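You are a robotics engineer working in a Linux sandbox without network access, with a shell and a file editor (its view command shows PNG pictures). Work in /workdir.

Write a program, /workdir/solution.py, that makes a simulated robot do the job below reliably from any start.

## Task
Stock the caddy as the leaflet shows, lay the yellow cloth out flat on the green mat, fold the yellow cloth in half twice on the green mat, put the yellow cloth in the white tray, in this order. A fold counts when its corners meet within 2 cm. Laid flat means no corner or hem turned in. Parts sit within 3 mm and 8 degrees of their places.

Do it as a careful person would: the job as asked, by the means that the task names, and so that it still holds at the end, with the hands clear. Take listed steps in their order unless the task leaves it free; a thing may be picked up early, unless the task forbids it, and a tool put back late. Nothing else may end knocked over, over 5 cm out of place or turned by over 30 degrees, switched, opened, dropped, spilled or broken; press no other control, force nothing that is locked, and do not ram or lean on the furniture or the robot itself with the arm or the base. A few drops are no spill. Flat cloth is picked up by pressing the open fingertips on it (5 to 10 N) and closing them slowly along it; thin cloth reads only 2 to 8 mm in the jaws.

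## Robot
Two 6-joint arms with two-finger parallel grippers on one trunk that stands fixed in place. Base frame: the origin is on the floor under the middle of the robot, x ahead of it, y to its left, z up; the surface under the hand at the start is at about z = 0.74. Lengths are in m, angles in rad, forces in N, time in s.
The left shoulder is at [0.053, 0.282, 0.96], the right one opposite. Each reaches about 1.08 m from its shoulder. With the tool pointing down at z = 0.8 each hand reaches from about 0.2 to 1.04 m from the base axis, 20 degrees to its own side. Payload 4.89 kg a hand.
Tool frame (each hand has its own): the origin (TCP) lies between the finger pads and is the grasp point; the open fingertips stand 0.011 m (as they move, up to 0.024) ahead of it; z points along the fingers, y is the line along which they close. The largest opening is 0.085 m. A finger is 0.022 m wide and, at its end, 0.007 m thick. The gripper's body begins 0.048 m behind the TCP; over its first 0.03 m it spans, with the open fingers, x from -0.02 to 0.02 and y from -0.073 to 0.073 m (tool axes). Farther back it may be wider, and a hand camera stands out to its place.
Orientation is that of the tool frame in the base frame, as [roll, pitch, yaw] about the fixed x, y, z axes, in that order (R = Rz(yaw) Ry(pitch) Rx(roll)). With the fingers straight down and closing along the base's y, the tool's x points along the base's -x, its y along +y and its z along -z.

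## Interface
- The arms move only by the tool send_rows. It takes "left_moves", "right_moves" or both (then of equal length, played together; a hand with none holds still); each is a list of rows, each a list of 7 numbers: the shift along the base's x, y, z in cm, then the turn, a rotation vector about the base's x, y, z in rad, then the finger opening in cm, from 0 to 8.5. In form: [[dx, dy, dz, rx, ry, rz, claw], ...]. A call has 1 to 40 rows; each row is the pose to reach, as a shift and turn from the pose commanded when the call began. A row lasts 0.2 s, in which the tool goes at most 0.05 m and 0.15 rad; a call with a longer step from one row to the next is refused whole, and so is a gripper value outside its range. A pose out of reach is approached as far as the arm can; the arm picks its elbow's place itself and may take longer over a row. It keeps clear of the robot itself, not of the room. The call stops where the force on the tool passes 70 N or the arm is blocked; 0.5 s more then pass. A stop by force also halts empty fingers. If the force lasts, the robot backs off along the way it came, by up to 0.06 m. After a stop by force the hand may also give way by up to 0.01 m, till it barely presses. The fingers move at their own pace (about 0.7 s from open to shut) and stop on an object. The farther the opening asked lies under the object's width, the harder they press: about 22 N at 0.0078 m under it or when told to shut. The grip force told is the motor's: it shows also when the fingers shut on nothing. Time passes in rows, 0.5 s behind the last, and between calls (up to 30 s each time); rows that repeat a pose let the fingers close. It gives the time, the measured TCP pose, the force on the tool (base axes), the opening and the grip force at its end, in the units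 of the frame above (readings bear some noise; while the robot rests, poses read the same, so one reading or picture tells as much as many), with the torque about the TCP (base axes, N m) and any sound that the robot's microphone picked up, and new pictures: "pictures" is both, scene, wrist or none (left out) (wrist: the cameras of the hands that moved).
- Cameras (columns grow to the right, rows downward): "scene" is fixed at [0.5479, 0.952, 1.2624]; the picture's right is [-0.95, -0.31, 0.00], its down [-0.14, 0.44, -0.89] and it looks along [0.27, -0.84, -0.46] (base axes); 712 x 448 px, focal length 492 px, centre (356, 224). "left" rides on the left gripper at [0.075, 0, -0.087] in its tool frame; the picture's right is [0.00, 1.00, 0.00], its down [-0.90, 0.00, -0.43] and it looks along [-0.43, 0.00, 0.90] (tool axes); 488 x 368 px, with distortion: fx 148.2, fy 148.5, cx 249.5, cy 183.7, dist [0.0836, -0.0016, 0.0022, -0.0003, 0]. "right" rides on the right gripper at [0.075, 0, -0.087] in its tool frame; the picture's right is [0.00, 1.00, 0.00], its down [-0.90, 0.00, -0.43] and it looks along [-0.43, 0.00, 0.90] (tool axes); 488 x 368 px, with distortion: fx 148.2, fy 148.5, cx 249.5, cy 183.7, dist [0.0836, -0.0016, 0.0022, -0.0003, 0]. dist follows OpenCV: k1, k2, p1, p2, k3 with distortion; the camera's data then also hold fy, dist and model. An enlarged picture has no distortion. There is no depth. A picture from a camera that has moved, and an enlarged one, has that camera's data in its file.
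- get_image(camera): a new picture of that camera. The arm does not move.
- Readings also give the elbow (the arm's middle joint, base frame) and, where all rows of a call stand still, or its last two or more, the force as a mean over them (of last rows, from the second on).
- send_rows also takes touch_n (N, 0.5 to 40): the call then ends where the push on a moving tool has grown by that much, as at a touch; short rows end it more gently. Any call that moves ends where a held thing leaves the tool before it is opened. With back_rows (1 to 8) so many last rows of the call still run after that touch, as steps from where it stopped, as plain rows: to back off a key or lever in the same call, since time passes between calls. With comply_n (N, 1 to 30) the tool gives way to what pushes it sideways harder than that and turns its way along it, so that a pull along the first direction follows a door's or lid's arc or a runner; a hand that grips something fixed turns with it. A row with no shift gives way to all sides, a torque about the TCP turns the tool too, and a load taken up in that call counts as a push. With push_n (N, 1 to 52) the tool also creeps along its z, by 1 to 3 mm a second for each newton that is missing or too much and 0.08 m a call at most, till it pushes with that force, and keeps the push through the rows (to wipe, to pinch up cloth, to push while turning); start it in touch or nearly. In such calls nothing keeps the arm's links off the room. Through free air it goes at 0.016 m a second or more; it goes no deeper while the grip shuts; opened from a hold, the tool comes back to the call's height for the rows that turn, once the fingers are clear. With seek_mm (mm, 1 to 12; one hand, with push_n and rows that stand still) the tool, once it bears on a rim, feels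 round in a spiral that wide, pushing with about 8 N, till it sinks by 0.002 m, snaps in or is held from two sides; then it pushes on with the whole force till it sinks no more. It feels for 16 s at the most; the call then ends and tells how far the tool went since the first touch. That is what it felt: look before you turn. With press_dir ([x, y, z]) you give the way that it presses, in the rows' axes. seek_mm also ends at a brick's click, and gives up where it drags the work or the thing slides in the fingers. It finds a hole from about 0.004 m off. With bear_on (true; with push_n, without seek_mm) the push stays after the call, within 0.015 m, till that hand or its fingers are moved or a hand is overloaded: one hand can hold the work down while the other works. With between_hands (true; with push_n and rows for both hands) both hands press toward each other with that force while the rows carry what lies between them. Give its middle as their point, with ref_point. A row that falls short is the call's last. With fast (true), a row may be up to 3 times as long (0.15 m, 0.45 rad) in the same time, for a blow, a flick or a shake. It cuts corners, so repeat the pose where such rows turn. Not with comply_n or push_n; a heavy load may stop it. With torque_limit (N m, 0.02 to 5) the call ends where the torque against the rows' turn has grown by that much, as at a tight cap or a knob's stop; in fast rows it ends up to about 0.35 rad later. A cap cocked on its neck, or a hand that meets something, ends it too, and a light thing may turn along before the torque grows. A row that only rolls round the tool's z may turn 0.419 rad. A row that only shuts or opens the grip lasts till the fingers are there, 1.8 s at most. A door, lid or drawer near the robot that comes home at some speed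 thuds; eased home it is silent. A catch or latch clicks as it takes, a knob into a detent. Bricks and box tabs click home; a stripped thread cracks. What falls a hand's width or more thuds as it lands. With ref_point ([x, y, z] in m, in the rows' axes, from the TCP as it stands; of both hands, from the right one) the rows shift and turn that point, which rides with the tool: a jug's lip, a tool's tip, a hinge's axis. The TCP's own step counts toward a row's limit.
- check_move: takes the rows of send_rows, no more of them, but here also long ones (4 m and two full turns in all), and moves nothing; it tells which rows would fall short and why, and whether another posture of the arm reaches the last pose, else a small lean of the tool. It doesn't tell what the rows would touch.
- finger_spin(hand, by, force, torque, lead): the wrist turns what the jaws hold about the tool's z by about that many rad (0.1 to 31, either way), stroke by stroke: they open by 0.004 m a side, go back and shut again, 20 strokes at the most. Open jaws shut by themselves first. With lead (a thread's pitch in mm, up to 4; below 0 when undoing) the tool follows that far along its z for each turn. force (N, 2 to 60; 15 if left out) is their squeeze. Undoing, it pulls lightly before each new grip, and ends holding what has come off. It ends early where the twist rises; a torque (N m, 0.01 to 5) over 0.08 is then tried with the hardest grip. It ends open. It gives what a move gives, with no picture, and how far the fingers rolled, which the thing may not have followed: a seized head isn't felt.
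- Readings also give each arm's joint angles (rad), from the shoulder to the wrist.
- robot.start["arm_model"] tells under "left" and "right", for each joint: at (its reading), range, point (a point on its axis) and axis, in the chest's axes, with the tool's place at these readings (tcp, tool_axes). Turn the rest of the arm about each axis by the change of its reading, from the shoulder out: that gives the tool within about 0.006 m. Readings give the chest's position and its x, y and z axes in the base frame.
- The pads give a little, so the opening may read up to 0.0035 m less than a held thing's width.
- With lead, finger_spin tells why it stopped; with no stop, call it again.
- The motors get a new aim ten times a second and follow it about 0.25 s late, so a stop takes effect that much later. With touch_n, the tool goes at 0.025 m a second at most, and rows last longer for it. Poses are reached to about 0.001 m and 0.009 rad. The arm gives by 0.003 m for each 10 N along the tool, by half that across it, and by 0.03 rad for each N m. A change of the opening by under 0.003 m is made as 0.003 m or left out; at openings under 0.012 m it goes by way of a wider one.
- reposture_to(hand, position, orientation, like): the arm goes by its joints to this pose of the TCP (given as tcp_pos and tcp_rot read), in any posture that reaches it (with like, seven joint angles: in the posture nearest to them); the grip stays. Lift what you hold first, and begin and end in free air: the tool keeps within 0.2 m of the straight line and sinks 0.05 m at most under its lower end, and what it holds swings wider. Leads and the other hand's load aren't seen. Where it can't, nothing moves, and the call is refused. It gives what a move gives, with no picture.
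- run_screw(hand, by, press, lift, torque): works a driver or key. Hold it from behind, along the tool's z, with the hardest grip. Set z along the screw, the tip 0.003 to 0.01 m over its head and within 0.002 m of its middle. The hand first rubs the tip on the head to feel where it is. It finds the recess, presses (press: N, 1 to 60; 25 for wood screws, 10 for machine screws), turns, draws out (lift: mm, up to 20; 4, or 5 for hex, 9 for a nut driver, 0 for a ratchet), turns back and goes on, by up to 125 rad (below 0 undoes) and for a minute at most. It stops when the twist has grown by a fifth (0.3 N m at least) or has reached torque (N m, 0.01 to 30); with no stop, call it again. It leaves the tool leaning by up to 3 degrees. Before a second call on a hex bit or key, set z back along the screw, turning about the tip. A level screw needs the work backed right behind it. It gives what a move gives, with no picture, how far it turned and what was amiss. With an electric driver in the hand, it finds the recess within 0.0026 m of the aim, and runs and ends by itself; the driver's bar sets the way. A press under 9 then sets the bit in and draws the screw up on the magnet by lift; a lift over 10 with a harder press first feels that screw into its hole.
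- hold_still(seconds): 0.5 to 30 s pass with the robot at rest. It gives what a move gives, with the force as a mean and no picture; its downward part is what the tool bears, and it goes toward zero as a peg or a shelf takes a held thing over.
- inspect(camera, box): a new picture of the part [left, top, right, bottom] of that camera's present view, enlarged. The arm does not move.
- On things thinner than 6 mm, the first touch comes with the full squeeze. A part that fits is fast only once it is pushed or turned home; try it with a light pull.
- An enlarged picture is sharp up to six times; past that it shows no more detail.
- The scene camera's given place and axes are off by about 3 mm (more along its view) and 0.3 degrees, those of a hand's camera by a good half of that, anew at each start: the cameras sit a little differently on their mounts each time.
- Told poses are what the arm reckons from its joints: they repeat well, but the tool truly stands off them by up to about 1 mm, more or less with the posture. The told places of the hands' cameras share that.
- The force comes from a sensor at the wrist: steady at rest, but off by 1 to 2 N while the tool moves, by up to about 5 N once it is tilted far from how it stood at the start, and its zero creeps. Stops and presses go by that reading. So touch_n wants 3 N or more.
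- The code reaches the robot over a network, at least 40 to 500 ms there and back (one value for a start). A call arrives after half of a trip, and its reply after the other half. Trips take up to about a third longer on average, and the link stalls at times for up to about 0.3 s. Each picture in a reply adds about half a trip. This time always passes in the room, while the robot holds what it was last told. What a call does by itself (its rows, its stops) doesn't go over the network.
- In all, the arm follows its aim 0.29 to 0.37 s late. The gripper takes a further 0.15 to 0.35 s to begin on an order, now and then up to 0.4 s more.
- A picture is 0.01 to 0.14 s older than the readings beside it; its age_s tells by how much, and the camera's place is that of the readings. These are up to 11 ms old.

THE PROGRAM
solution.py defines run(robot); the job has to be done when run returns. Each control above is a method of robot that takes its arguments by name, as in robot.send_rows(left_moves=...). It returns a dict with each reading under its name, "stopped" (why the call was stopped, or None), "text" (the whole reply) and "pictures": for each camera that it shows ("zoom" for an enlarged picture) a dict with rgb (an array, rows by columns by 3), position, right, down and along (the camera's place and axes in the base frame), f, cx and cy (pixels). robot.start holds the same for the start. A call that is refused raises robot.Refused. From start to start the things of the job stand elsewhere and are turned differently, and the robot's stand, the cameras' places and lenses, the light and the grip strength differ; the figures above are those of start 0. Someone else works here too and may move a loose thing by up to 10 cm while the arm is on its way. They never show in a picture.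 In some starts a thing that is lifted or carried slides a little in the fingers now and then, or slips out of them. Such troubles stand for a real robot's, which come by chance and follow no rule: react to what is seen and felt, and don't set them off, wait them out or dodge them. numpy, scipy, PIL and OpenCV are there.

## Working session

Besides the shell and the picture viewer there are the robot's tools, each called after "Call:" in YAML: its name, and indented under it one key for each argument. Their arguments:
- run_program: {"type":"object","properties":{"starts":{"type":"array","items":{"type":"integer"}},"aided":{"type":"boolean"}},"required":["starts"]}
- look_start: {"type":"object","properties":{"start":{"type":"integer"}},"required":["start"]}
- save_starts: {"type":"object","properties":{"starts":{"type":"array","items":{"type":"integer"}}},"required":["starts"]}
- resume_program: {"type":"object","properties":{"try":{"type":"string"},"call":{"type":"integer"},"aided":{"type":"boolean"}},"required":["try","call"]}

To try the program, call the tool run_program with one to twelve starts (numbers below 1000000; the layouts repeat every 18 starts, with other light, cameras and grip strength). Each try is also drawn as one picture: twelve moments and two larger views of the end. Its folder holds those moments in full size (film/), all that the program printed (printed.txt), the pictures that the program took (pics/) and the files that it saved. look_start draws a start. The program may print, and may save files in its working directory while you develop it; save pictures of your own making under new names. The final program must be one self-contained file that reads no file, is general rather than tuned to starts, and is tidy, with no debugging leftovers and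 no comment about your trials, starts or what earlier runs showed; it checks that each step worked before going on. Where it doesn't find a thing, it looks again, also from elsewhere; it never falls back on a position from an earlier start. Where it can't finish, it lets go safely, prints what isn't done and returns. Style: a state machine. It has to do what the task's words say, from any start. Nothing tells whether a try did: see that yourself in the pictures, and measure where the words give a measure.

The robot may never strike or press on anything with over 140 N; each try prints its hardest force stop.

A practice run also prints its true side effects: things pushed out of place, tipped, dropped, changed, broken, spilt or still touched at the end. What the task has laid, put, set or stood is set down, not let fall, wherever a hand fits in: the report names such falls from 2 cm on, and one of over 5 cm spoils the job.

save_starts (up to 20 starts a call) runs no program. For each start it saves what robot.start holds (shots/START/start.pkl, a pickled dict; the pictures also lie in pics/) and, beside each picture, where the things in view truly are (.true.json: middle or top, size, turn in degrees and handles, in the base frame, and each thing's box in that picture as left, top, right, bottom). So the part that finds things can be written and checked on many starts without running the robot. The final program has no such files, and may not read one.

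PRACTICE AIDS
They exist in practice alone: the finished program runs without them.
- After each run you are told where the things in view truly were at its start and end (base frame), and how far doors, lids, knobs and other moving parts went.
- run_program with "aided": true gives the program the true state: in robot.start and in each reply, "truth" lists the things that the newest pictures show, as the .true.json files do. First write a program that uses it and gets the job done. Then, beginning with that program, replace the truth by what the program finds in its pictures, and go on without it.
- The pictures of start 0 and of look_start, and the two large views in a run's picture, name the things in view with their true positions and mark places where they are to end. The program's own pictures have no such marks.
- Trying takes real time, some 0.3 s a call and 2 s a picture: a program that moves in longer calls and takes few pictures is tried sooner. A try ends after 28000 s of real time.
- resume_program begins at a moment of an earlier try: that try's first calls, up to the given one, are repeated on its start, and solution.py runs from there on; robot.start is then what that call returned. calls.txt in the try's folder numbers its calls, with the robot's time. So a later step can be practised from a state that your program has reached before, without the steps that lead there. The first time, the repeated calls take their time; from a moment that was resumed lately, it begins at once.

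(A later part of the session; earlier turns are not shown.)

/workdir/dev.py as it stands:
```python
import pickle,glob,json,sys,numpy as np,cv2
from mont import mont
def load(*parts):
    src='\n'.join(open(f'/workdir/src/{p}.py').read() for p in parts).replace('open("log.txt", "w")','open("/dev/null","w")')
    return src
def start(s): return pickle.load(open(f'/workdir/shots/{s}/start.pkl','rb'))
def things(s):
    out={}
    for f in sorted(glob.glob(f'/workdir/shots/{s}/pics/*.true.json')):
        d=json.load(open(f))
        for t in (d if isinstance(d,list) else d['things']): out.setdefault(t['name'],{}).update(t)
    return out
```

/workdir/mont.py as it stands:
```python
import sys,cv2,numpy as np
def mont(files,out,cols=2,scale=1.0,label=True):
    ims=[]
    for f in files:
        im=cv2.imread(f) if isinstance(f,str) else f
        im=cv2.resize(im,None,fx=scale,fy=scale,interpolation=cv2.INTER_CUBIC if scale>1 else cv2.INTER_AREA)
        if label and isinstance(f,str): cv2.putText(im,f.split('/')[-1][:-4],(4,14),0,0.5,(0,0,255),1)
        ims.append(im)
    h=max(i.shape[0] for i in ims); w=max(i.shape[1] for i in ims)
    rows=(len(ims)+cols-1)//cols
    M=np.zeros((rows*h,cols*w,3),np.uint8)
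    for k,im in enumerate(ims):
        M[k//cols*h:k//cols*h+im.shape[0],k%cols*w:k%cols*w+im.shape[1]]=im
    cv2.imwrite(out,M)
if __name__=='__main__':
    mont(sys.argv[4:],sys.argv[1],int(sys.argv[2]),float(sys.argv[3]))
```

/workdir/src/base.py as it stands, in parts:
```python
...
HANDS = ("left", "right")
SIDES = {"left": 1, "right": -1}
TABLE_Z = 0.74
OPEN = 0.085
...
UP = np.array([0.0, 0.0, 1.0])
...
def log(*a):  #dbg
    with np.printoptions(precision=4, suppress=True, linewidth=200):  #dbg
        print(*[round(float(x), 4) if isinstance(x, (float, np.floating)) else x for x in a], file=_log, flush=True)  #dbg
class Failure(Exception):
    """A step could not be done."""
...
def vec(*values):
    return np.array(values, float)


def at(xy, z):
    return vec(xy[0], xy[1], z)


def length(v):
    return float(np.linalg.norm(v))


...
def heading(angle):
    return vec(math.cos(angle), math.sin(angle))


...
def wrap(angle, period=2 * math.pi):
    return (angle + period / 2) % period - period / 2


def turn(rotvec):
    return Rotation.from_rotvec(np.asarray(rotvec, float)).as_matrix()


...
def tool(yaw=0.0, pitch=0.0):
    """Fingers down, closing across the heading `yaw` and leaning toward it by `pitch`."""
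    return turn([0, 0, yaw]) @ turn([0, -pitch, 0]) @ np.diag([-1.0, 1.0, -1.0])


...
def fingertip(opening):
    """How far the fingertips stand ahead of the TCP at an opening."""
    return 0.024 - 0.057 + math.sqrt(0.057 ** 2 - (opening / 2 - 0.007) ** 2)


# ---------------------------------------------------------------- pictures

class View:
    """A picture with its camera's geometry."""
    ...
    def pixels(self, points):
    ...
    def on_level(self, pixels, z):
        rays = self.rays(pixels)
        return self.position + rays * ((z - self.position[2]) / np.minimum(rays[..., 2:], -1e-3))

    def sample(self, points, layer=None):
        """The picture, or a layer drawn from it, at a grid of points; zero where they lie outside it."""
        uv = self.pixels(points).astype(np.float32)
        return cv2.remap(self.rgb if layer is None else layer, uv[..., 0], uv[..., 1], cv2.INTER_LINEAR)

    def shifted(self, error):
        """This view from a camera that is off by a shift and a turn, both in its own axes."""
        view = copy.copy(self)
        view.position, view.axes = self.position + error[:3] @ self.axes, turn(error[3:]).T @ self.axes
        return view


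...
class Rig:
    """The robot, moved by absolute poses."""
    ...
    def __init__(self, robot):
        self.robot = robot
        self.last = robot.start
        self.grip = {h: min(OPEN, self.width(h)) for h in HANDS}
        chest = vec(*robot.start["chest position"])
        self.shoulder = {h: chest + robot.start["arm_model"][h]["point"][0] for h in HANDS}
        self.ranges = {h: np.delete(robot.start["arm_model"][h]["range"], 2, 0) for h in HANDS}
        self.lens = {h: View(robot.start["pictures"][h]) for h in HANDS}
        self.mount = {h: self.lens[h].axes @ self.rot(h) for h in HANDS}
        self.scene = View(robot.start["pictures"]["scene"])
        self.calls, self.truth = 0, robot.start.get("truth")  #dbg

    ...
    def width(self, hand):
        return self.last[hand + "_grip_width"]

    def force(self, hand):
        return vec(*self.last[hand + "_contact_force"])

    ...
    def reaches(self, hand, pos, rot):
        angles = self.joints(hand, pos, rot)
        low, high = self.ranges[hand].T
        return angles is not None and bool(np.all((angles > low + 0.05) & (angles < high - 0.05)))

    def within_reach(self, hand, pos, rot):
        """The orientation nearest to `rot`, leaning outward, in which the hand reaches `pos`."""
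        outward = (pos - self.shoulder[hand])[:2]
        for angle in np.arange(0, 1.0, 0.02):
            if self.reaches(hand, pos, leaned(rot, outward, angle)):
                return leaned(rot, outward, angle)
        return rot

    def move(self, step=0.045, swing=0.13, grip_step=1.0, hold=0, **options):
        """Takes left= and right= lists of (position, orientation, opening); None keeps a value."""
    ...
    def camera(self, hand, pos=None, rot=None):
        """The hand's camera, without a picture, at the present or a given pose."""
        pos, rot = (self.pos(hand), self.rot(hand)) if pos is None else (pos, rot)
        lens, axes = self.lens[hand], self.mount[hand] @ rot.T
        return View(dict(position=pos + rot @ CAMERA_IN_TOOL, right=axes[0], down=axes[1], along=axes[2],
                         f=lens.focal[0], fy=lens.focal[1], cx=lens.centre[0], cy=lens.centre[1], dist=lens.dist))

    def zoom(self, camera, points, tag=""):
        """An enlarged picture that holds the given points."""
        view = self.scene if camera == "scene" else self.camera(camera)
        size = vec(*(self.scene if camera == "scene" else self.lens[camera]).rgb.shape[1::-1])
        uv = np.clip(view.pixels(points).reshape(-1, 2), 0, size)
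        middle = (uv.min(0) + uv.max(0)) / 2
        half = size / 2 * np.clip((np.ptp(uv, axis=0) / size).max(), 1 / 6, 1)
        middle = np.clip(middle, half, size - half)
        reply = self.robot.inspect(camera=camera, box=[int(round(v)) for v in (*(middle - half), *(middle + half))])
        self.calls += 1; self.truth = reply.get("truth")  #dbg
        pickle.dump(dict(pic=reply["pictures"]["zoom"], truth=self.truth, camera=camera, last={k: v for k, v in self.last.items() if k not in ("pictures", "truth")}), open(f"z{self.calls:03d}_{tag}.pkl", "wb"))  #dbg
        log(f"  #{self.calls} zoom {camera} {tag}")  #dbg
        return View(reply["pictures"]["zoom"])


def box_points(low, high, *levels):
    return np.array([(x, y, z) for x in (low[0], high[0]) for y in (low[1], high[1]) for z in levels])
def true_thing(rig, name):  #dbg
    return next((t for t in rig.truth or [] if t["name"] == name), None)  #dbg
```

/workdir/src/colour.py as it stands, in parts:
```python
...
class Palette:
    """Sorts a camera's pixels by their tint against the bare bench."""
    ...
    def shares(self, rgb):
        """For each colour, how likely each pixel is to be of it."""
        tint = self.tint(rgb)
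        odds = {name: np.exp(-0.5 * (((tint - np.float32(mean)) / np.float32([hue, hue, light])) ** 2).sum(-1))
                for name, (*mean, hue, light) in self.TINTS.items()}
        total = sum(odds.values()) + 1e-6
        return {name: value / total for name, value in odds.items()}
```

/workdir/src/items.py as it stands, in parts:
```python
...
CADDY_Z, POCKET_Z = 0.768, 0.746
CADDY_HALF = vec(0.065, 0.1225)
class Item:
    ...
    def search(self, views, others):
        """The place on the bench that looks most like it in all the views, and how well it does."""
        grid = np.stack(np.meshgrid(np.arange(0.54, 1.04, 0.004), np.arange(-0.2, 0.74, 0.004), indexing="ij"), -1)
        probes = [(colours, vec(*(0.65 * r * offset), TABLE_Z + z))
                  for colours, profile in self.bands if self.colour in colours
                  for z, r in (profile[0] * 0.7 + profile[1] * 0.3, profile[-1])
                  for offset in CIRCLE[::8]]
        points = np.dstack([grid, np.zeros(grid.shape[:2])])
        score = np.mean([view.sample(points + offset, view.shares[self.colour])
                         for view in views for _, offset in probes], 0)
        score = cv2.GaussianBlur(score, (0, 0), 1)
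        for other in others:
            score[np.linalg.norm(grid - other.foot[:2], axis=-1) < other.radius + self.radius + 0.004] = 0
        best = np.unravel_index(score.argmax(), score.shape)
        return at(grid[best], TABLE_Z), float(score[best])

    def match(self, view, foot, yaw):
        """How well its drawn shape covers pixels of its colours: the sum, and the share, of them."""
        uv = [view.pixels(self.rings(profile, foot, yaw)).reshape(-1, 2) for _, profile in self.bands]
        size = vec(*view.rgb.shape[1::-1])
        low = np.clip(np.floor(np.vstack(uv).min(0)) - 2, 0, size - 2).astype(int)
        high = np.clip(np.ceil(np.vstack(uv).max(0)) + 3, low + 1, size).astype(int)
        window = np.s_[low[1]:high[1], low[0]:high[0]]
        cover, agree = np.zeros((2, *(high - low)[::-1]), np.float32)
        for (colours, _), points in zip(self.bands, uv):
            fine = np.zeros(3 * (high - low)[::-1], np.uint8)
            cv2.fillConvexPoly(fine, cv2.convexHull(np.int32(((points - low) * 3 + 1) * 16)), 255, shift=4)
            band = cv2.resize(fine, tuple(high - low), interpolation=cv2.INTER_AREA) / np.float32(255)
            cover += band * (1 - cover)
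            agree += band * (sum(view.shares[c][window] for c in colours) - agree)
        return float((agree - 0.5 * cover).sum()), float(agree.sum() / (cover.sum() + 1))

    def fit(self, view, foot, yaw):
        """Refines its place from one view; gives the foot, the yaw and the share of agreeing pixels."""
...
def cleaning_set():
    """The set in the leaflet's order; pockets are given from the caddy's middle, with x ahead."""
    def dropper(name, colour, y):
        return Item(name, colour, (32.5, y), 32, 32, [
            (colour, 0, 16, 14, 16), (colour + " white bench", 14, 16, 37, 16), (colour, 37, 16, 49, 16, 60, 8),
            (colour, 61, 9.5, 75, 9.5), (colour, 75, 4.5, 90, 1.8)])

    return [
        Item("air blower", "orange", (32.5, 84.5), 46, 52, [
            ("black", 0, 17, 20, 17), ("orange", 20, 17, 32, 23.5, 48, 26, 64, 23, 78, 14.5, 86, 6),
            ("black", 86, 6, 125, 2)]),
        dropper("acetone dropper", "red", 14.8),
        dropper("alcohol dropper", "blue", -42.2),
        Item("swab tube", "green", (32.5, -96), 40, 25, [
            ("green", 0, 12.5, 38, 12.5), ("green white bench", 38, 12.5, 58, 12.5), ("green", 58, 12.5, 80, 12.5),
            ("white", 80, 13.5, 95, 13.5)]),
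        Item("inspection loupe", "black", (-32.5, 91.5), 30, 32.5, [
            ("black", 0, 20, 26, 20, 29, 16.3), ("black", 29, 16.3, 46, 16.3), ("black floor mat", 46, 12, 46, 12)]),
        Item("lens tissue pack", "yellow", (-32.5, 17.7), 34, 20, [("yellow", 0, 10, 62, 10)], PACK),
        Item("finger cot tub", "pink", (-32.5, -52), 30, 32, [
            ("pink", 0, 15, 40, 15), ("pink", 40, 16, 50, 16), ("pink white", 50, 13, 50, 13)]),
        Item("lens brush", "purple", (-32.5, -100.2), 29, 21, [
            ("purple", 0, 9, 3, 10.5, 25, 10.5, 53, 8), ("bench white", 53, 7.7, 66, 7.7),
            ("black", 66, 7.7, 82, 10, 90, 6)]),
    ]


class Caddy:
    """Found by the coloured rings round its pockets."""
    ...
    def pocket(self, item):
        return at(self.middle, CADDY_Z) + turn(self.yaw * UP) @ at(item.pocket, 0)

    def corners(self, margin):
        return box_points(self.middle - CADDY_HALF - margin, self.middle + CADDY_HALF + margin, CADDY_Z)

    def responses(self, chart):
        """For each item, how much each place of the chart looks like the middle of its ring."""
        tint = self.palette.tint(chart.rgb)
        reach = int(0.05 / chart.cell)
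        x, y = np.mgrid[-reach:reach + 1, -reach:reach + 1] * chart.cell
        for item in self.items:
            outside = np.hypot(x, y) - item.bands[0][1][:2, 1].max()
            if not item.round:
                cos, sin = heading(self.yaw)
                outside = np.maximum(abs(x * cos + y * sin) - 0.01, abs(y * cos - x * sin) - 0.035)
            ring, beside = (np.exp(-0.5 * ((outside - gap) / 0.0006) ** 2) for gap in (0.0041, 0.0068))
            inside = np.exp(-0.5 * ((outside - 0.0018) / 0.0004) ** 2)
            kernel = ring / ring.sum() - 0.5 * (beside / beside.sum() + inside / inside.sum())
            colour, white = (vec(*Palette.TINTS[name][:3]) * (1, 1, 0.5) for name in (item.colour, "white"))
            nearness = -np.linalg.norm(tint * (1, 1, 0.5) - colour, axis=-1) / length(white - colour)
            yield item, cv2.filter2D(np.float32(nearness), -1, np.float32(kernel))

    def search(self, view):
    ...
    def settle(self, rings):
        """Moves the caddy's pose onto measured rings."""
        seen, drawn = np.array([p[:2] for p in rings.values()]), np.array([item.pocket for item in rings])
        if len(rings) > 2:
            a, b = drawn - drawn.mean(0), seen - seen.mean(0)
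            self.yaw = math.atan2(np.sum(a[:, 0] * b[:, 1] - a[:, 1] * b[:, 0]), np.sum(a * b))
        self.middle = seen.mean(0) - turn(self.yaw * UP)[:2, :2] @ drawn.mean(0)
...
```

```bash
cd /workdir && python3 - <<'E'
s=open('/workdir/src/items.py').read()
for a,b in (("(32.5, y)","(32.1, y)"),("(32.5, 84.5)","(32.1, 84.4)"),("14.8),","14.6),"),("-42.2)","-42.1)"),("(32.5, -96)","(32.1, -95.8)"),("(-32.5, 91.5)","(-32.1, 91.3)"),("(-32.5, 17.7)","(-32.1, 17.6)"),("(-32.5, -52)","(-32.1, -52.1)"),("(-32.5, -100.2)","(-32.1, -99.8)")):
    assert a in s,a; s=s.replace(a,b)
open('/workdir/src/items.py','w').write(s)
s=open('/workdir/src/base.py').read()
s=s.replace('''        self.scene = View(robot.start["pictures"]["scene"])
''','''        self.error = {h: np.zeros(6) for h in HANDS}
        self.palette = {h: Palette(self.lens[h], SIDES[h]) for h in HANDS}
        self.scene = View(robot.start["pictures"]["scene"])  #dbg
''')
a=s.index("    def zoom(self, camera"); b=s.index("def box_points")
s=s[:a]+'''    def zoom(self, camera, points, tag=""):
        """An enlarged picture that holds the given points, with its pixels sorted by colour."""
        view = self.scene if camera == "scene" else self.camera(camera)
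        size = vec(*(self.scene if camera == "scene" else self.lens[camera]).rgb.shape[1::-1])
        uv = np.clip(view.pixels(points).reshape(-1, 2), 0, size)
        middle = (uv.min(0) + uv.max(0)) / 2
        half = size / 2 * np.clip((np.ptp(uv, axis=0) / size).max(), 1 / 6, 1)
        middle = np.clip(middle, half, size - half)
        reply = self.robot.inspect(camera=camera, box=[int(round(v)) for v in (*(middle - half), *(middle + half))])
        self.calls += 1; self.truth = reply.get("truth")  #dbg
        pickle.dump(dict(pic=reply["pictures"]["zoom"], truth=self.truth, camera=camera, error=self.error.get(camera), last={k: v for k, v in self.last.items() if k not in ("pictures", "truth")}), open(f"z{self.calls:03d}_{tag}.pkl", "wb"))  #dbg
        log(f"  #{self.calls} zoom {camera} {tag}")  #dbg
        if camera == "scene": return None  #dbg
        view = View(reply["pictures"]["zoom"]).shifted(self.error[camera])
        view.clear = np.ones(view.rgb.shape[:2], np.float32)
        for side in (1, -1):
            finger = finger_hull(self.width(camera)) * (1.15, side, 1)
            outline = view.pixels(self.pos(camera) + finger[finger[:, 2] > -0.06] @ self.rot(camera).T)
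            cv2.fillConvexPoly(view.clear, cv2.convexHull(np.int32(outline)), 0)
        view.clear = cv2.erode(view.clear, np.ones((7, 7)))
        view.shares = {name: share * view.clear for name, share in self.palette[camera].shares(view.rgb).items()}
        return view


'''+s[b:]
s=s.replace('''

# ---------------------------------------------------------------- pictures''','''

def finger_hull(opening):
    """Points on one finger and its links, in the tool frame."""
    half, tip = opening / 2, fingertip(opening)
    side = [(half, tip, 0.011), (half + 0.007, tip, 0.011), (half + 0.013, tip - 0.008, 0.011),
            (half + 0.014, tip - 0.02, 0.011), (half + 0.016, tip - 0.036, 0.014), (half + 0.03, tip - 0.044, 0.008),
            (half + 0.031, tip - 0.054, 0.008), (0.067, -0.068, 0.008), (half + 0.004, tip - 0.042, 0.02)]
    return np.array([(s * x, y, z) for y, z, x in side for s in (-1, 0, 1)])


def hand_hull(opening):
    """Points on the fingers, the palm, the box beside it and the camera, in the tool frame."""
    finger = finger_hull(opening)
    boxes = [box_points((-0.02, -0.04), (0.02, 0.04), -0.065), box_points((-0.035, -0.015), (0.035, 0.015), -0.062),
             box_points((-0.058, -0.017), (-0.04, 0.017), -0.078), box_points((0.062, -0.014), (0.09, 0.014), -0.078),
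             box_points((0.08, -0.014), (0.099, 0.014), -0.1)]
    return np.vstack([finger, finger * (1, -1, 1), *boxes])


# ---------------------------------------------------------------- pictures''',1)
open('/workdir/src/base.py','w').write(s)
s=open('/workdir/src/items.py').read()
s=s.replace('''        score = np.mean([view.sample(points + offset, view.shares[self.colour])
                         for view in views for _, offset in probes], 0)
        score = cv2.GaussianBlur(score, (0, 0), 1)
''','''        hits, seen = sum(view.sample(points + probe, np.dstack([view.shares[self.colour], view.clear]))
                         for view in views for probe in probes).transpose(2, 0, 1)
        score = cv2.GaussianBlur(hits / np.maximum(seen, 1.8 * len(probes)), (0, 0), 1)
''').replace('''[(colours, vec(*(0.65 * r * offset), TABLE_Z + z))''','''[vec(*(0.65 * r * offset), TABLE_Z + z)''')
s=s.replace('''        return float((agree - 0.5 * cover).sum())''','''        cover *= view.clear[window]
        return float((agree - 0.5 * cover).sum())''')
s=s.replace('''        for item in self.items:
            outside''','''        for item in (item for item in self.items if not item.stocked):
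            outside''')
open('/workdir/src/items.py','w').write(s)
E
cat > src/stock.py <<'E'


class Stocking:
    """The states in which the left hand stocks the caddy. Each one returns the next."""

    TRAVEL_Z = 0.93         # the TCP's height for passing over everything
    CARRY_Z = 0.882         # the same for the foot of a carried thing

    def __init__(self, rig):
        self.rig = rig
        self.items = cleaning_set()
        self.caddy = Caddy(self.items, rig.palette["left"])
        self.yaw = self.pitch = 0.0
        self.item = self.plan = None
        self.calibrated = self.surveyed = False

    def go(self, pos, yaw=None, pitch=None, opening=None, **options):
        """Moves the TCP in a line, turning by way of the front, where the wrist is free."""
        rig, start = self.rig, self.rig.pos("left")
        yaw, pitch = self.yaw if yaw is None else yaw, self.pitch if pitch is None else pitch
        count = max(1, math.ceil(abs(yaw - self.yaw) / 0.8))
        way = []
        for t in np.arange(1, count + 1) / count:
            place = start + t * (pos - start)
            rot = tool(self.yaw + t * (yaw - self.yaw), self.pitch + t * (pitch - self.pitch))
            way.append((place, rig.within_reach("left", place, rot), opening))
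        self.yaw, self.pitch = yaw, pitch
        stop = rig.move(left=way, **options)
        if stop and "touch_n" not in options:
            raise Failure(stop)
        return stop

    def rise(self, opening=None):
        pos = self.rig.pos("left")
        if pos[2] < self.TRAVEL_Z - 0.01:
            self.go(at(pos, self.TRAVEL_Z), opening=opening)

    def clearance(self, tcps, rots, opening, beside):
        """For each pose of the hand, its least distance from all but the thing `beside`."""
        points = tcps[:, None] + np.einsum("nij,kj->nki", rots, hand_hull(opening))
        posts = np.array([post for item in self.items if item is not beside and item.foot is not None
                          for post in item.posts()] or [(0, 0, 0, 0)])
        outside = np.linalg.norm(points[:, :, None, :2] - posts[:, :2], axis=-1) - posts[:, 2]
        above = points[:, :, None, 2] - posts[:, 3]
        gaps = np.where(above > 0, np.hypot(np.maximum(outside, 0), above), outside).min((1, 2))
        local = (points[..., :2] - self.caddy.middle) @ turn(self.caddy.yaw * UP)[:2, :2]
        over_caddy = (abs(local) < CADDY_HALF + 0.004).all(-1)
        floor = (points[..., 2] - np.where(over_caddy, CADDY_Z, TABLE_Z)).min(1)
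        return np.minimum(gaps, 3 * floor)

    def grip_point(self, item, foot, rot):
        """Where the TCP is when the hand, turned as `rot`, holds the item standing at `foot`."""
        dip = 0.011 * abs(rot[2, 0])
        reach = fingertip(item.width) - 0.008
        return foot + (item.grip + dip + 0.008 * -rot[2, 2]) * UP - reach * rot[:, 2]

    def plan_grip(self, item):
        """The pitch, and the yaws for taking and for putting, that leave the hand the most room."""
        goal = at(self.caddy.pocket(item), POCKET_Z)
        ends = [(item.foot, item.yaw, 0.014, self.yaw), (goal, self.caddy.yaw + math.pi / 2, 0.008, 0.0)]
        plans = []
        for pitch in (0, 0.15, -0.15, 0.3, -0.3, 0.45, -0.45):
            choices = []
            for foot, along, play, _ in ends:
                yaws = np.arange(-2.7, 2.71, 0.15) if item.round else wrap(along + vec(0, math.pi))
                rots = np.array([tool(yaw, pitch) for yaw in yaws])
                tcps = np.array([self.grip_point(item, foot, rot) for rot in rots])
                gaps = np.minimum(self.clearance(tcps, rots, item.width + play, item), 0.012)
                fits = [self.rig.reaches("left", p, r) and self.rig.reaches("left", p + 0.06 * UP, r)
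                        for p, r in zip(tcps, rots)]
                choices.append((yaws, np.where(fits, gaps, -1)))
            (take, take_gaps), (put, put_gaps) = choices
            gaps = np.minimum.outer(take_gaps, put_gaps)
            worth = (gaps + 0.2 * np.add.outer(take_gaps, put_gaps) - 0.005 * abs(pitch)
                     - 0.0005 * (abs(np.subtract.outer(take, put)) + abs(take)[:, None]))
            i, j = np.unravel_index(worth.argmax(), worth.shape)
            plans.append((worth[i, j], gaps[i, j], pitch, take[i], put[j]))
        _, gap, *plan = max(plans)
        log('PLAN', item.name, gap, np.array(plan))  #dbg
        self.gap = gap  #dbg
        if gap < -0.001:
            raise Failure(f"no room to handle the {item.name}")
        return plan

    def calibrate(self):
        """Finds how the hand's camera sits on its mount, from the caddy's rings seen at three yaws."""
        rig, caddy = self.rig, self.caddy
        sights = []
        for yaw in (0.0, 1.4, -1.4):
            self.go(at(caddy.middle - (0.05, 0), self.TRAVEL_Z), yaw, 0.0, OPEN, hold=1)
            view = rig.zoom("left", caddy.corners(0.005), "calib")
            sights += [(view, item, view.pixels(point)) for item, point in caddy.rings(view).items()]
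        if len(sights) < 12:
            raise Failure("the caddy's rings don't show")

        def misfit(x):
            caddy.middle, caddy.yaw = x[6:8], x[8]
            misses = [(view.shifted(x[:6]).on_level(pixel, CADDY_Z) - caddy.pocket(item))[:2] / 0.0003
                      for view, item, pixel in sights]
            return np.concatenate([*misses, x[:3] / 0.002, x[3:6] / 0.004])

        best = optimize.least_squares(misfit, vec(*np.zeros(6), *caddy.middle, caddy.yaw), x_scale=0.001, loss="soft_l1")
        log('CALIB', len(sights), best.x * 1000, np.abs(misfit(best.x)).max())  #dbg
        rig.error["left"], caddy.middle, caddy.yaw = best.x[:6], best.x[6:8], best.x[8]
        self.calibrated = True

    def survey(self):
        """Looks over the bench from three places for the caddy and all that isn't in it yet."""
        rig, views = self.rig, []
        self.rise()
        for x, y in ((0.72, 0.12), (0.7, 0.52), (0.86, 0.33)):
            self.go(vec(x, y, 1.02), 0.0, 0.0, OPEN, hold=1)
            views.append(rig.zoom("left", box_points((0.6, y - 0.27), (1.0, y + 0.27), TABLE_Z), "survey"))
        if not self.calibrated:
            self.caddy.search(views[-1])
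        found = [item for item in self.items if item.stocked]
        for item in sorted(self.items, key=lambda item: item.colour == "black"):
            if not item.stocked:
                foot, score = item.search(views, found)
                nearest = min(views, key=lambda view: length(view.position - foot))
                item.foot, item.yaw, share = item.fit(nearest, foot, item.yaw)
                log('FOUND', item.name, score, share, off(rig, item))  #dbg
                found.append(item)
        if not self.calibrated:
            self.calibrate()
        self.surveyed = True
        return self.locate

    def locate(self):
        """Measures the next thing from straight above."""
        rig = self.rig
        item = self.item = next((item for item in self.items if not item.stocked), None)
        if item is None:
            return self.inspect
        yaw = self.plan_grip(item)[1]
        self.rise()
        self.go(at(item.foot[:2] + 0.07 * heading(yaw), self.TRAVEL_Z), yaw, 0.0, OPEN, hold=1)
        if not self.surveyed:
            view = rig.zoom("left", box_points(item.foot - 0.2, item.foot + 0.2, TABLE_Z), "around")
            for other in self.items:
                if not other.stocked and length(other.foot - item.foot) < 0.2:
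                    share = other.match(view, other.foot, other.yaw)[1]
                    log('  near', other.name, share)  #dbg
                    if share < 0.3:
                        return self.survey
        self.surveyed = False
        view = rig.zoom("left", box_points(item.foot - 0.05, item.foot + 0.05, TABLE_Z + item.height / 2), "top")
        item.foot, item.yaw, share = item.fit(view, item.foot, item.yaw)
        log('TOP', item.name, share, off(rig, item))  #dbg
        if share < 0.5:
            raise Failure(f"the {item.name} isn't where it was")
        return self.take

    def take(self):
        rig, item = self.rig, self.item
        pitch, yaw, _ = self.plan = self.plan_grip(item)
        grip = self.grip_point(item, item.foot, tool(yaw, pitch))
        opening = item.width + 0.014
        self.go(at(grip, 0.905), yaw, pitch, opening)
        self.go(at(grip, TABLE_Z + item.height + 0.04), hold=1)
        view = rig.zoom("left", box_points(item.foot - 0.035, item.foot + 0.035, TABLE_Z, TABLE_Z + item.height), "pre")
        foot, _, share = item.fit(view, item.foot, item.yaw)
        log('PRE', share, (foot - item.foot) * 1000)  #dbg
        if share < 0.5 or length(foot - item.foot) > 0.004:
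            raise Failure(f"the {item.name} has moved")
        if self.go(grip, touch_n=6, hold=1):
            raise Failure(f"something is in the way at the {item.name}")
        rig.move(left=[(None, None, item.width - 0.012)], hold=2)
        log('GRIP', rig.width("left"))  #dbg
        if abs(rig.width("left") - item.width) > 0.008:
            raise Failure(f"missed the {item.name}")
        return self.put

    def put(self):
        rig, item, caddy = self.rig, self.item, self.caddy
        pitch, _, yaw = self.plan
        lift = self.CARRY_Z - TABLE_Z

        def holding(z):
            return self.grip_point(item, at(caddy.pocket(item), z), tool(yaw, pitch))

        def foot_z():
            return rig.pos("left")[2] - holding(0)[2]

        self.go(rig.pos("left") + lift * UP, step=0.03)
        self.go(holding(self.CARRY_Z), yaw, step=0.035, hold=1)
        rings = caddy.rings(rig.zoom("left", caddy.corners(0), "rings"))
        before = caddy.pocket(item)  #dbg
        if rings:
            caddy.settle(rings)
        log('RINGS', len(rings), (caddy.pocket(item) - before) * 1000, caddy.yaw)  #dbg
        if not item.round:
            yaw += wrap(caddy.yaw + math.pi / 2 - yaw, math.pi)
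        self.go(holding(CADDY_Z + 0.06), yaw)
        self.go(holding(CADDY_Z + 0.012), step=0.025, hold=1)
        rig.zoom("left", box_points(caddy.pocket(item) - 0.035, caddy.pocket(item) + 0.035, CADDY_Z, CADDY_Z + 0.06), "hover"); log('HOVER', true_thing(rig, item.name), caddy.pocket(item))  #dbg
        self.go(holding(POCKET_Z - 0.003), step=0.003, touch_n=5)
        log('DOWN', foot_z(), rig.force('left'))  #dbg
        if foot_z() > POCKET_Z + 0.008:
            rig.move(left=[(None, None, None)], hold=4, push_n=9, seek_mm=5, press_dir=[0, 0, -1])
            log('SEEK', foot_z(), (rig.pos('left') - holding(foot_z())) * 1000)  #dbg
        if foot_z() > POCKET_Z + 0.012:
            raise Failure(f"the {item.name} doesn't go into its pocket")
        rig.move(left=[(None, None, item.width + 0.008)], hold=1)
        item.foot, item.yaw, item.stocked = at(caddy.pocket(item), POCKET_Z), caddy.yaw + math.pi / 2, True
        self.rise()
        return self.locate

    def inspect(self):
        self.go(at(self.caddy.middle - (0.05, 0), 1.0), 0.0, 0.0, OPEN, hold=1)
        view = self.rig.zoom("left", self.caddy.corners(0.04), "stocked")
        for item in self.items:
            log('CHECK', item.name, item.match(view, item.foot, item.yaw)[1], off(self.rig, item), true_thing(self.rig, item.name))  #dbg
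def off(rig, item):  #dbg
    t = true_thing(rig, item.name)  #dbg
    return None if t is None else (np.round((item.foot[:2] - t['centre'][:2]) * 1000, 1), None if item.round else round(wrap(math.degrees(item.yaw) - t['yaw'], 180), 1))  #dbg
E
cat > tmp/t2.py <<'E'
import dev, numpy as np, glob
exec(dev.load('base','colour','items','stock'))
for s in range(18):
    class R: start=dev.start(s)
    g=Rig(R()); T=dev.things(s); S=Stocking(g)
    try:
        for it in S.items: it.foot=at(T[it.name]['centre'],0.74); it.yaw=math.radians(T[it.name]['yaw'])
    except KeyError as e: print(s,'no',e); continue
    cl=T.get('cleaning caddy'); 
    if cl: S.caddy.middle=vec(*cl['centre'][:2])
    elif 'green mat' in T: S.caddy.middle=vec(*T['green mat']['top'][:2])+(0.07,0.36)
    else: print(s,'no caddy'); continue
    out=[]; t=time.time()
    for it in S.items:
        try: p=S.plan_grip(it); out.append(f"{S.gap*1000:.0f}({p[0]:.2f},{p[1]:.1f},{p[2]:.1f})")
        except Failure: out.append(f'FAIL{S.gap*1000:.0f}')
        it.foot=at(S.caddy.pocket(it),POCKET_Z); it.yaw=math.pi/2; it.stocked=True
    print(s,S.caddy.middle,*out,round(time.time()-t,1))
E
python3 - < tmp/t2.py
```

```text
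0 [0.89 0.34] 12(0.00,-0.0,-0.0) 12(0.00,-0.8,-0.8) 12(0.00,-0.8,-0.8) 12(0.00,-0.9,-0.9) 12(0.00,-0.2,-0.2) 11(0.00,-1.2,-1.6) 12(0.00,-0.0,1.2) 12(0.00,0.1,1.0) 2.1
1 no caddy
2 [0.89 0.34] 12(0.00,-0.0,-0.0) 12(0.00,-0.8,-0.8) 12(0.00,-0.8,-0.8) 12(0.00,-0.9,-0.9) 12(0.00,-0.2,-0.2) 11(0.00,-0.8,-1.6) 12(0.00,-0.0,1.2) 12(0.00,0.1,1.0) 1.7
3 [0.89 0.29] 12(0.00,-0.0,-0.0) 12(0.00,-0.8,-0.8) 12(0.00,-0.8,-0.8) 12(0.00,-0.9,-0.9) 12(0.00,-0.2,-0.2) 11(0.00,-1.3,-1.6) 12(0.00,-0.0,1.2) 12(0.00,0.1,1.0) 1.7
4 [0.89 0.29] 12(0.00,-0.0,-0.0) 12(0.00,-0.8,-0.8) 12(0.00,-0.8,-0.8) 12(0.00,-0.9,-0.9) 12(0.00,-0.2,-0.2) 11(0.00,-0.2,-1.6) 12(0.00,-0.0,1.2) 12(0.00,0.1,1.0) 1.6
5 [0.94 0.29] 12(0.15,-0.3,-0.3) 12(0.15,-0.0,0.7) 12(0.15,-0.0,0.7) 12(0.30,0.1,0.7) 12(0.00,-0.2,-0.2) 11(0.00,0.8,1.6) 12(0.00,-0.0,1.2) 12(0.00,0.1,1.0) 1.6
6 [0.94 0.34] 12(0.15,-0.0,-0.0) 12(0.15,-0.0,0.7) 12(0.15,-0.0,0.7) 12(0.15,-0.9,-0.9) 12(0.00,-0.2,-0.2) 11(0.00,1.3,1.6) 12(0.00,-0.0,1.2) 12(0.00,0.1,1.0) 1.6
7 [0.94 0.34] 12(0.15,-0.0,-0.0) 12(0.15,-0.0,0.7) 12(0.15,-0.0,0.7) 12(0.15,-0.9,-0.9) 12(0.00,-0.2,-0.2) 11(0.00,-0.9,-1.6) 12(0.00,-0.0,1.2) 12(0.00,0.1,1.0) 1.7
8 [0.89 0.29] 12(0.00,-0.5,-0.5) 12(0.00,-0.8,-0.8) 12(0.00,-0.8,-0.8) 12(0.00,-0.9,-0.9) 12(0.00,-0.2,-0.2) 11(0.00,-1.3,-1.6) 12(0.00,-0.0,1.2) 12(0.00,0.1,1.0) 1.7
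9 [0.94 0.39] 12(0.15,-0.0,-0.0) 12(0.15,0.1,0.7) 12(0.15,0.3,0.7) 12(0.15,-0.0,0.7) 12(0.00,-0.2,-0.2) 11(0.00,-1.4,-1.6) 12(0.00,-0.0,1.2) 12(0.00,0.1,1.0) 1.6
10 [0.94 0.29] 12(0.15,-0.0,-0.0) 12(0.15,-0.0,0.7) 12(0.15,-0.0,0.7) 12(0.30,0.1,0.7) 12(0.00,-0.2,-0.2) 11(0.00,1.2,1.6) 12(0.00,-0.0,1.2) 12(0.00,0.1,1.0) 1.6
11 [0.89 0.34] 12(0.00,-0.0,-0.0) 12(0.00,-0.8,-0.8) 12(0.00,-0.9,-0.9) 12(0.00,-0.9,-0.9) 12(0.00,-0.2,-0.2) 11(0.00,-0.4,-1.6) 12(0.00,-0.0,1.2) 12(0.00,0.1,1.0) 1.3
12 [0.89 0.34] 12(0.00,-0.0,-0.0) 12(0.00,-0.8,-0.8) 12(0.00,-0.8,-0.8) 12(0.00,-0.9,-0.9) 12(0.00,-0.2,-0.2) 11(0.00,0.4,1.6) 12(0.00,-0.0,1.2) 12(0.00,0.1,1.0) 1.7
13 [0.94 0.39] 12(0.15,-0.0,-0.0) 12(0.15,-0.0,0.7) 12(0.15,-0.0,0.7) 12(0.15,-0.0,0.7) 12(0.00,-0.2,-0.2) 11(0.00,-0.1,-1.6) 12(0.00,-0.0,1.2) 12(0.00,0.1,1.0) 1.7
14 [0.89 0.29] 12(0.00,-0.0,-0.0) 12(0.00,-0.8,-0.8) 12(0.00,-0.8,-0.8) 12(0.00,-0.9,-0.9) 12(0.00,0.4,0.4) 11(0.00,0.2,1.6) 12(0.00,-0.0,1.2) 12(0.00,0.1,1.0) 1.4
15 [0.89 0.34] 12(0.00,-0.0,-0.0) 12(0.00,-0.8,-0.8) 12(0.00,-0.8,-0.8) 12(0.00,-0.9,-0.9) 12(0.00,-0.2,-0.2) 11(0.00,-1.1,-1.6) 12(0.00,-0.0,1.2) 12(0.00,0.1,1.0) 1.3
16 [0.94 0.29] 12(0.15,-0.0,-0.0) 12(0.15,-0.0,0.7) 12(0.15,-0.0,0.7) 12(0.30,0.1,0.7) 12(0.00,-0.6,-0.6) 11(0.00,-1.6,-1.6) 12(0.00,-0.0,1.2) 12(0.00,0.1,1.0) 1.2
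17 [0.89 0.34] 12(0.00,0.1,0.1) 12(0.00,-0.8,-0.8) 12(0.00,-0.8,-0.8) 12(0.00,-0.9,-0.9) 12(0.00,-0.2,-0.2) 11(0.00,0.7,1.6) 12(0.00,-0.0,1.2) 12(0.00,0.1,1.0) 1.3
```

```bash
cd /workdir && ls && ls src && wc -l src/*.py
```

```text
build.py
dev.py
mont.py
pics
runs
shots
solution.py
src
start0
t1.py
t2.py
t3.py
t4.py
tmp
zr.py
zs.py
zz.py
base.py
base0.py
cl3.py
cl4.py
cl5.py
clv.py
colour.py
exp1.py
exp10.py
exp11.py
exp12.py
exp13.py
exp14.py
exp15.py
exp16.py
exp17.py
exp18.py
exp19.py
exp2.py
exp3.py
exp4.py
exp5.py
exp6.py
exp7.py
exp8.py
exp9.py
f2.py
items.py
keys.py
res.py
st.py
stock.py
   298 src/base.py
    80 src/base0.py
   239 src/cl3.py
   233 src/cl4.py
   259 src/cl5.py
    48 src/clv.py
    33 src/colour.py
    25 src/exp1.py
    22 src/exp10.py
    28 src/exp11.py
    30 src/exp12.py
    44 src/exp13.py
    35 src/exp14.py
    37 src/exp15.py
    41 src/exp16.py
    31 src/exp17.py
    30 src/exp18.py
    21 src/exp19.py
    93 src/exp2.py
   213 src/exp3.py
    24 src/exp4.py
    29 src/exp5.py
    51 src/exp6.py
    16 src/exp7.py
    24 src/exp8.py
    49 src/exp9.py
    23 src/f2.py
   170 src/items.py
     1 src/keys.py
    12 src/res.py
     1 src/st.py
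   216 src/stock.py
  2456 total
```

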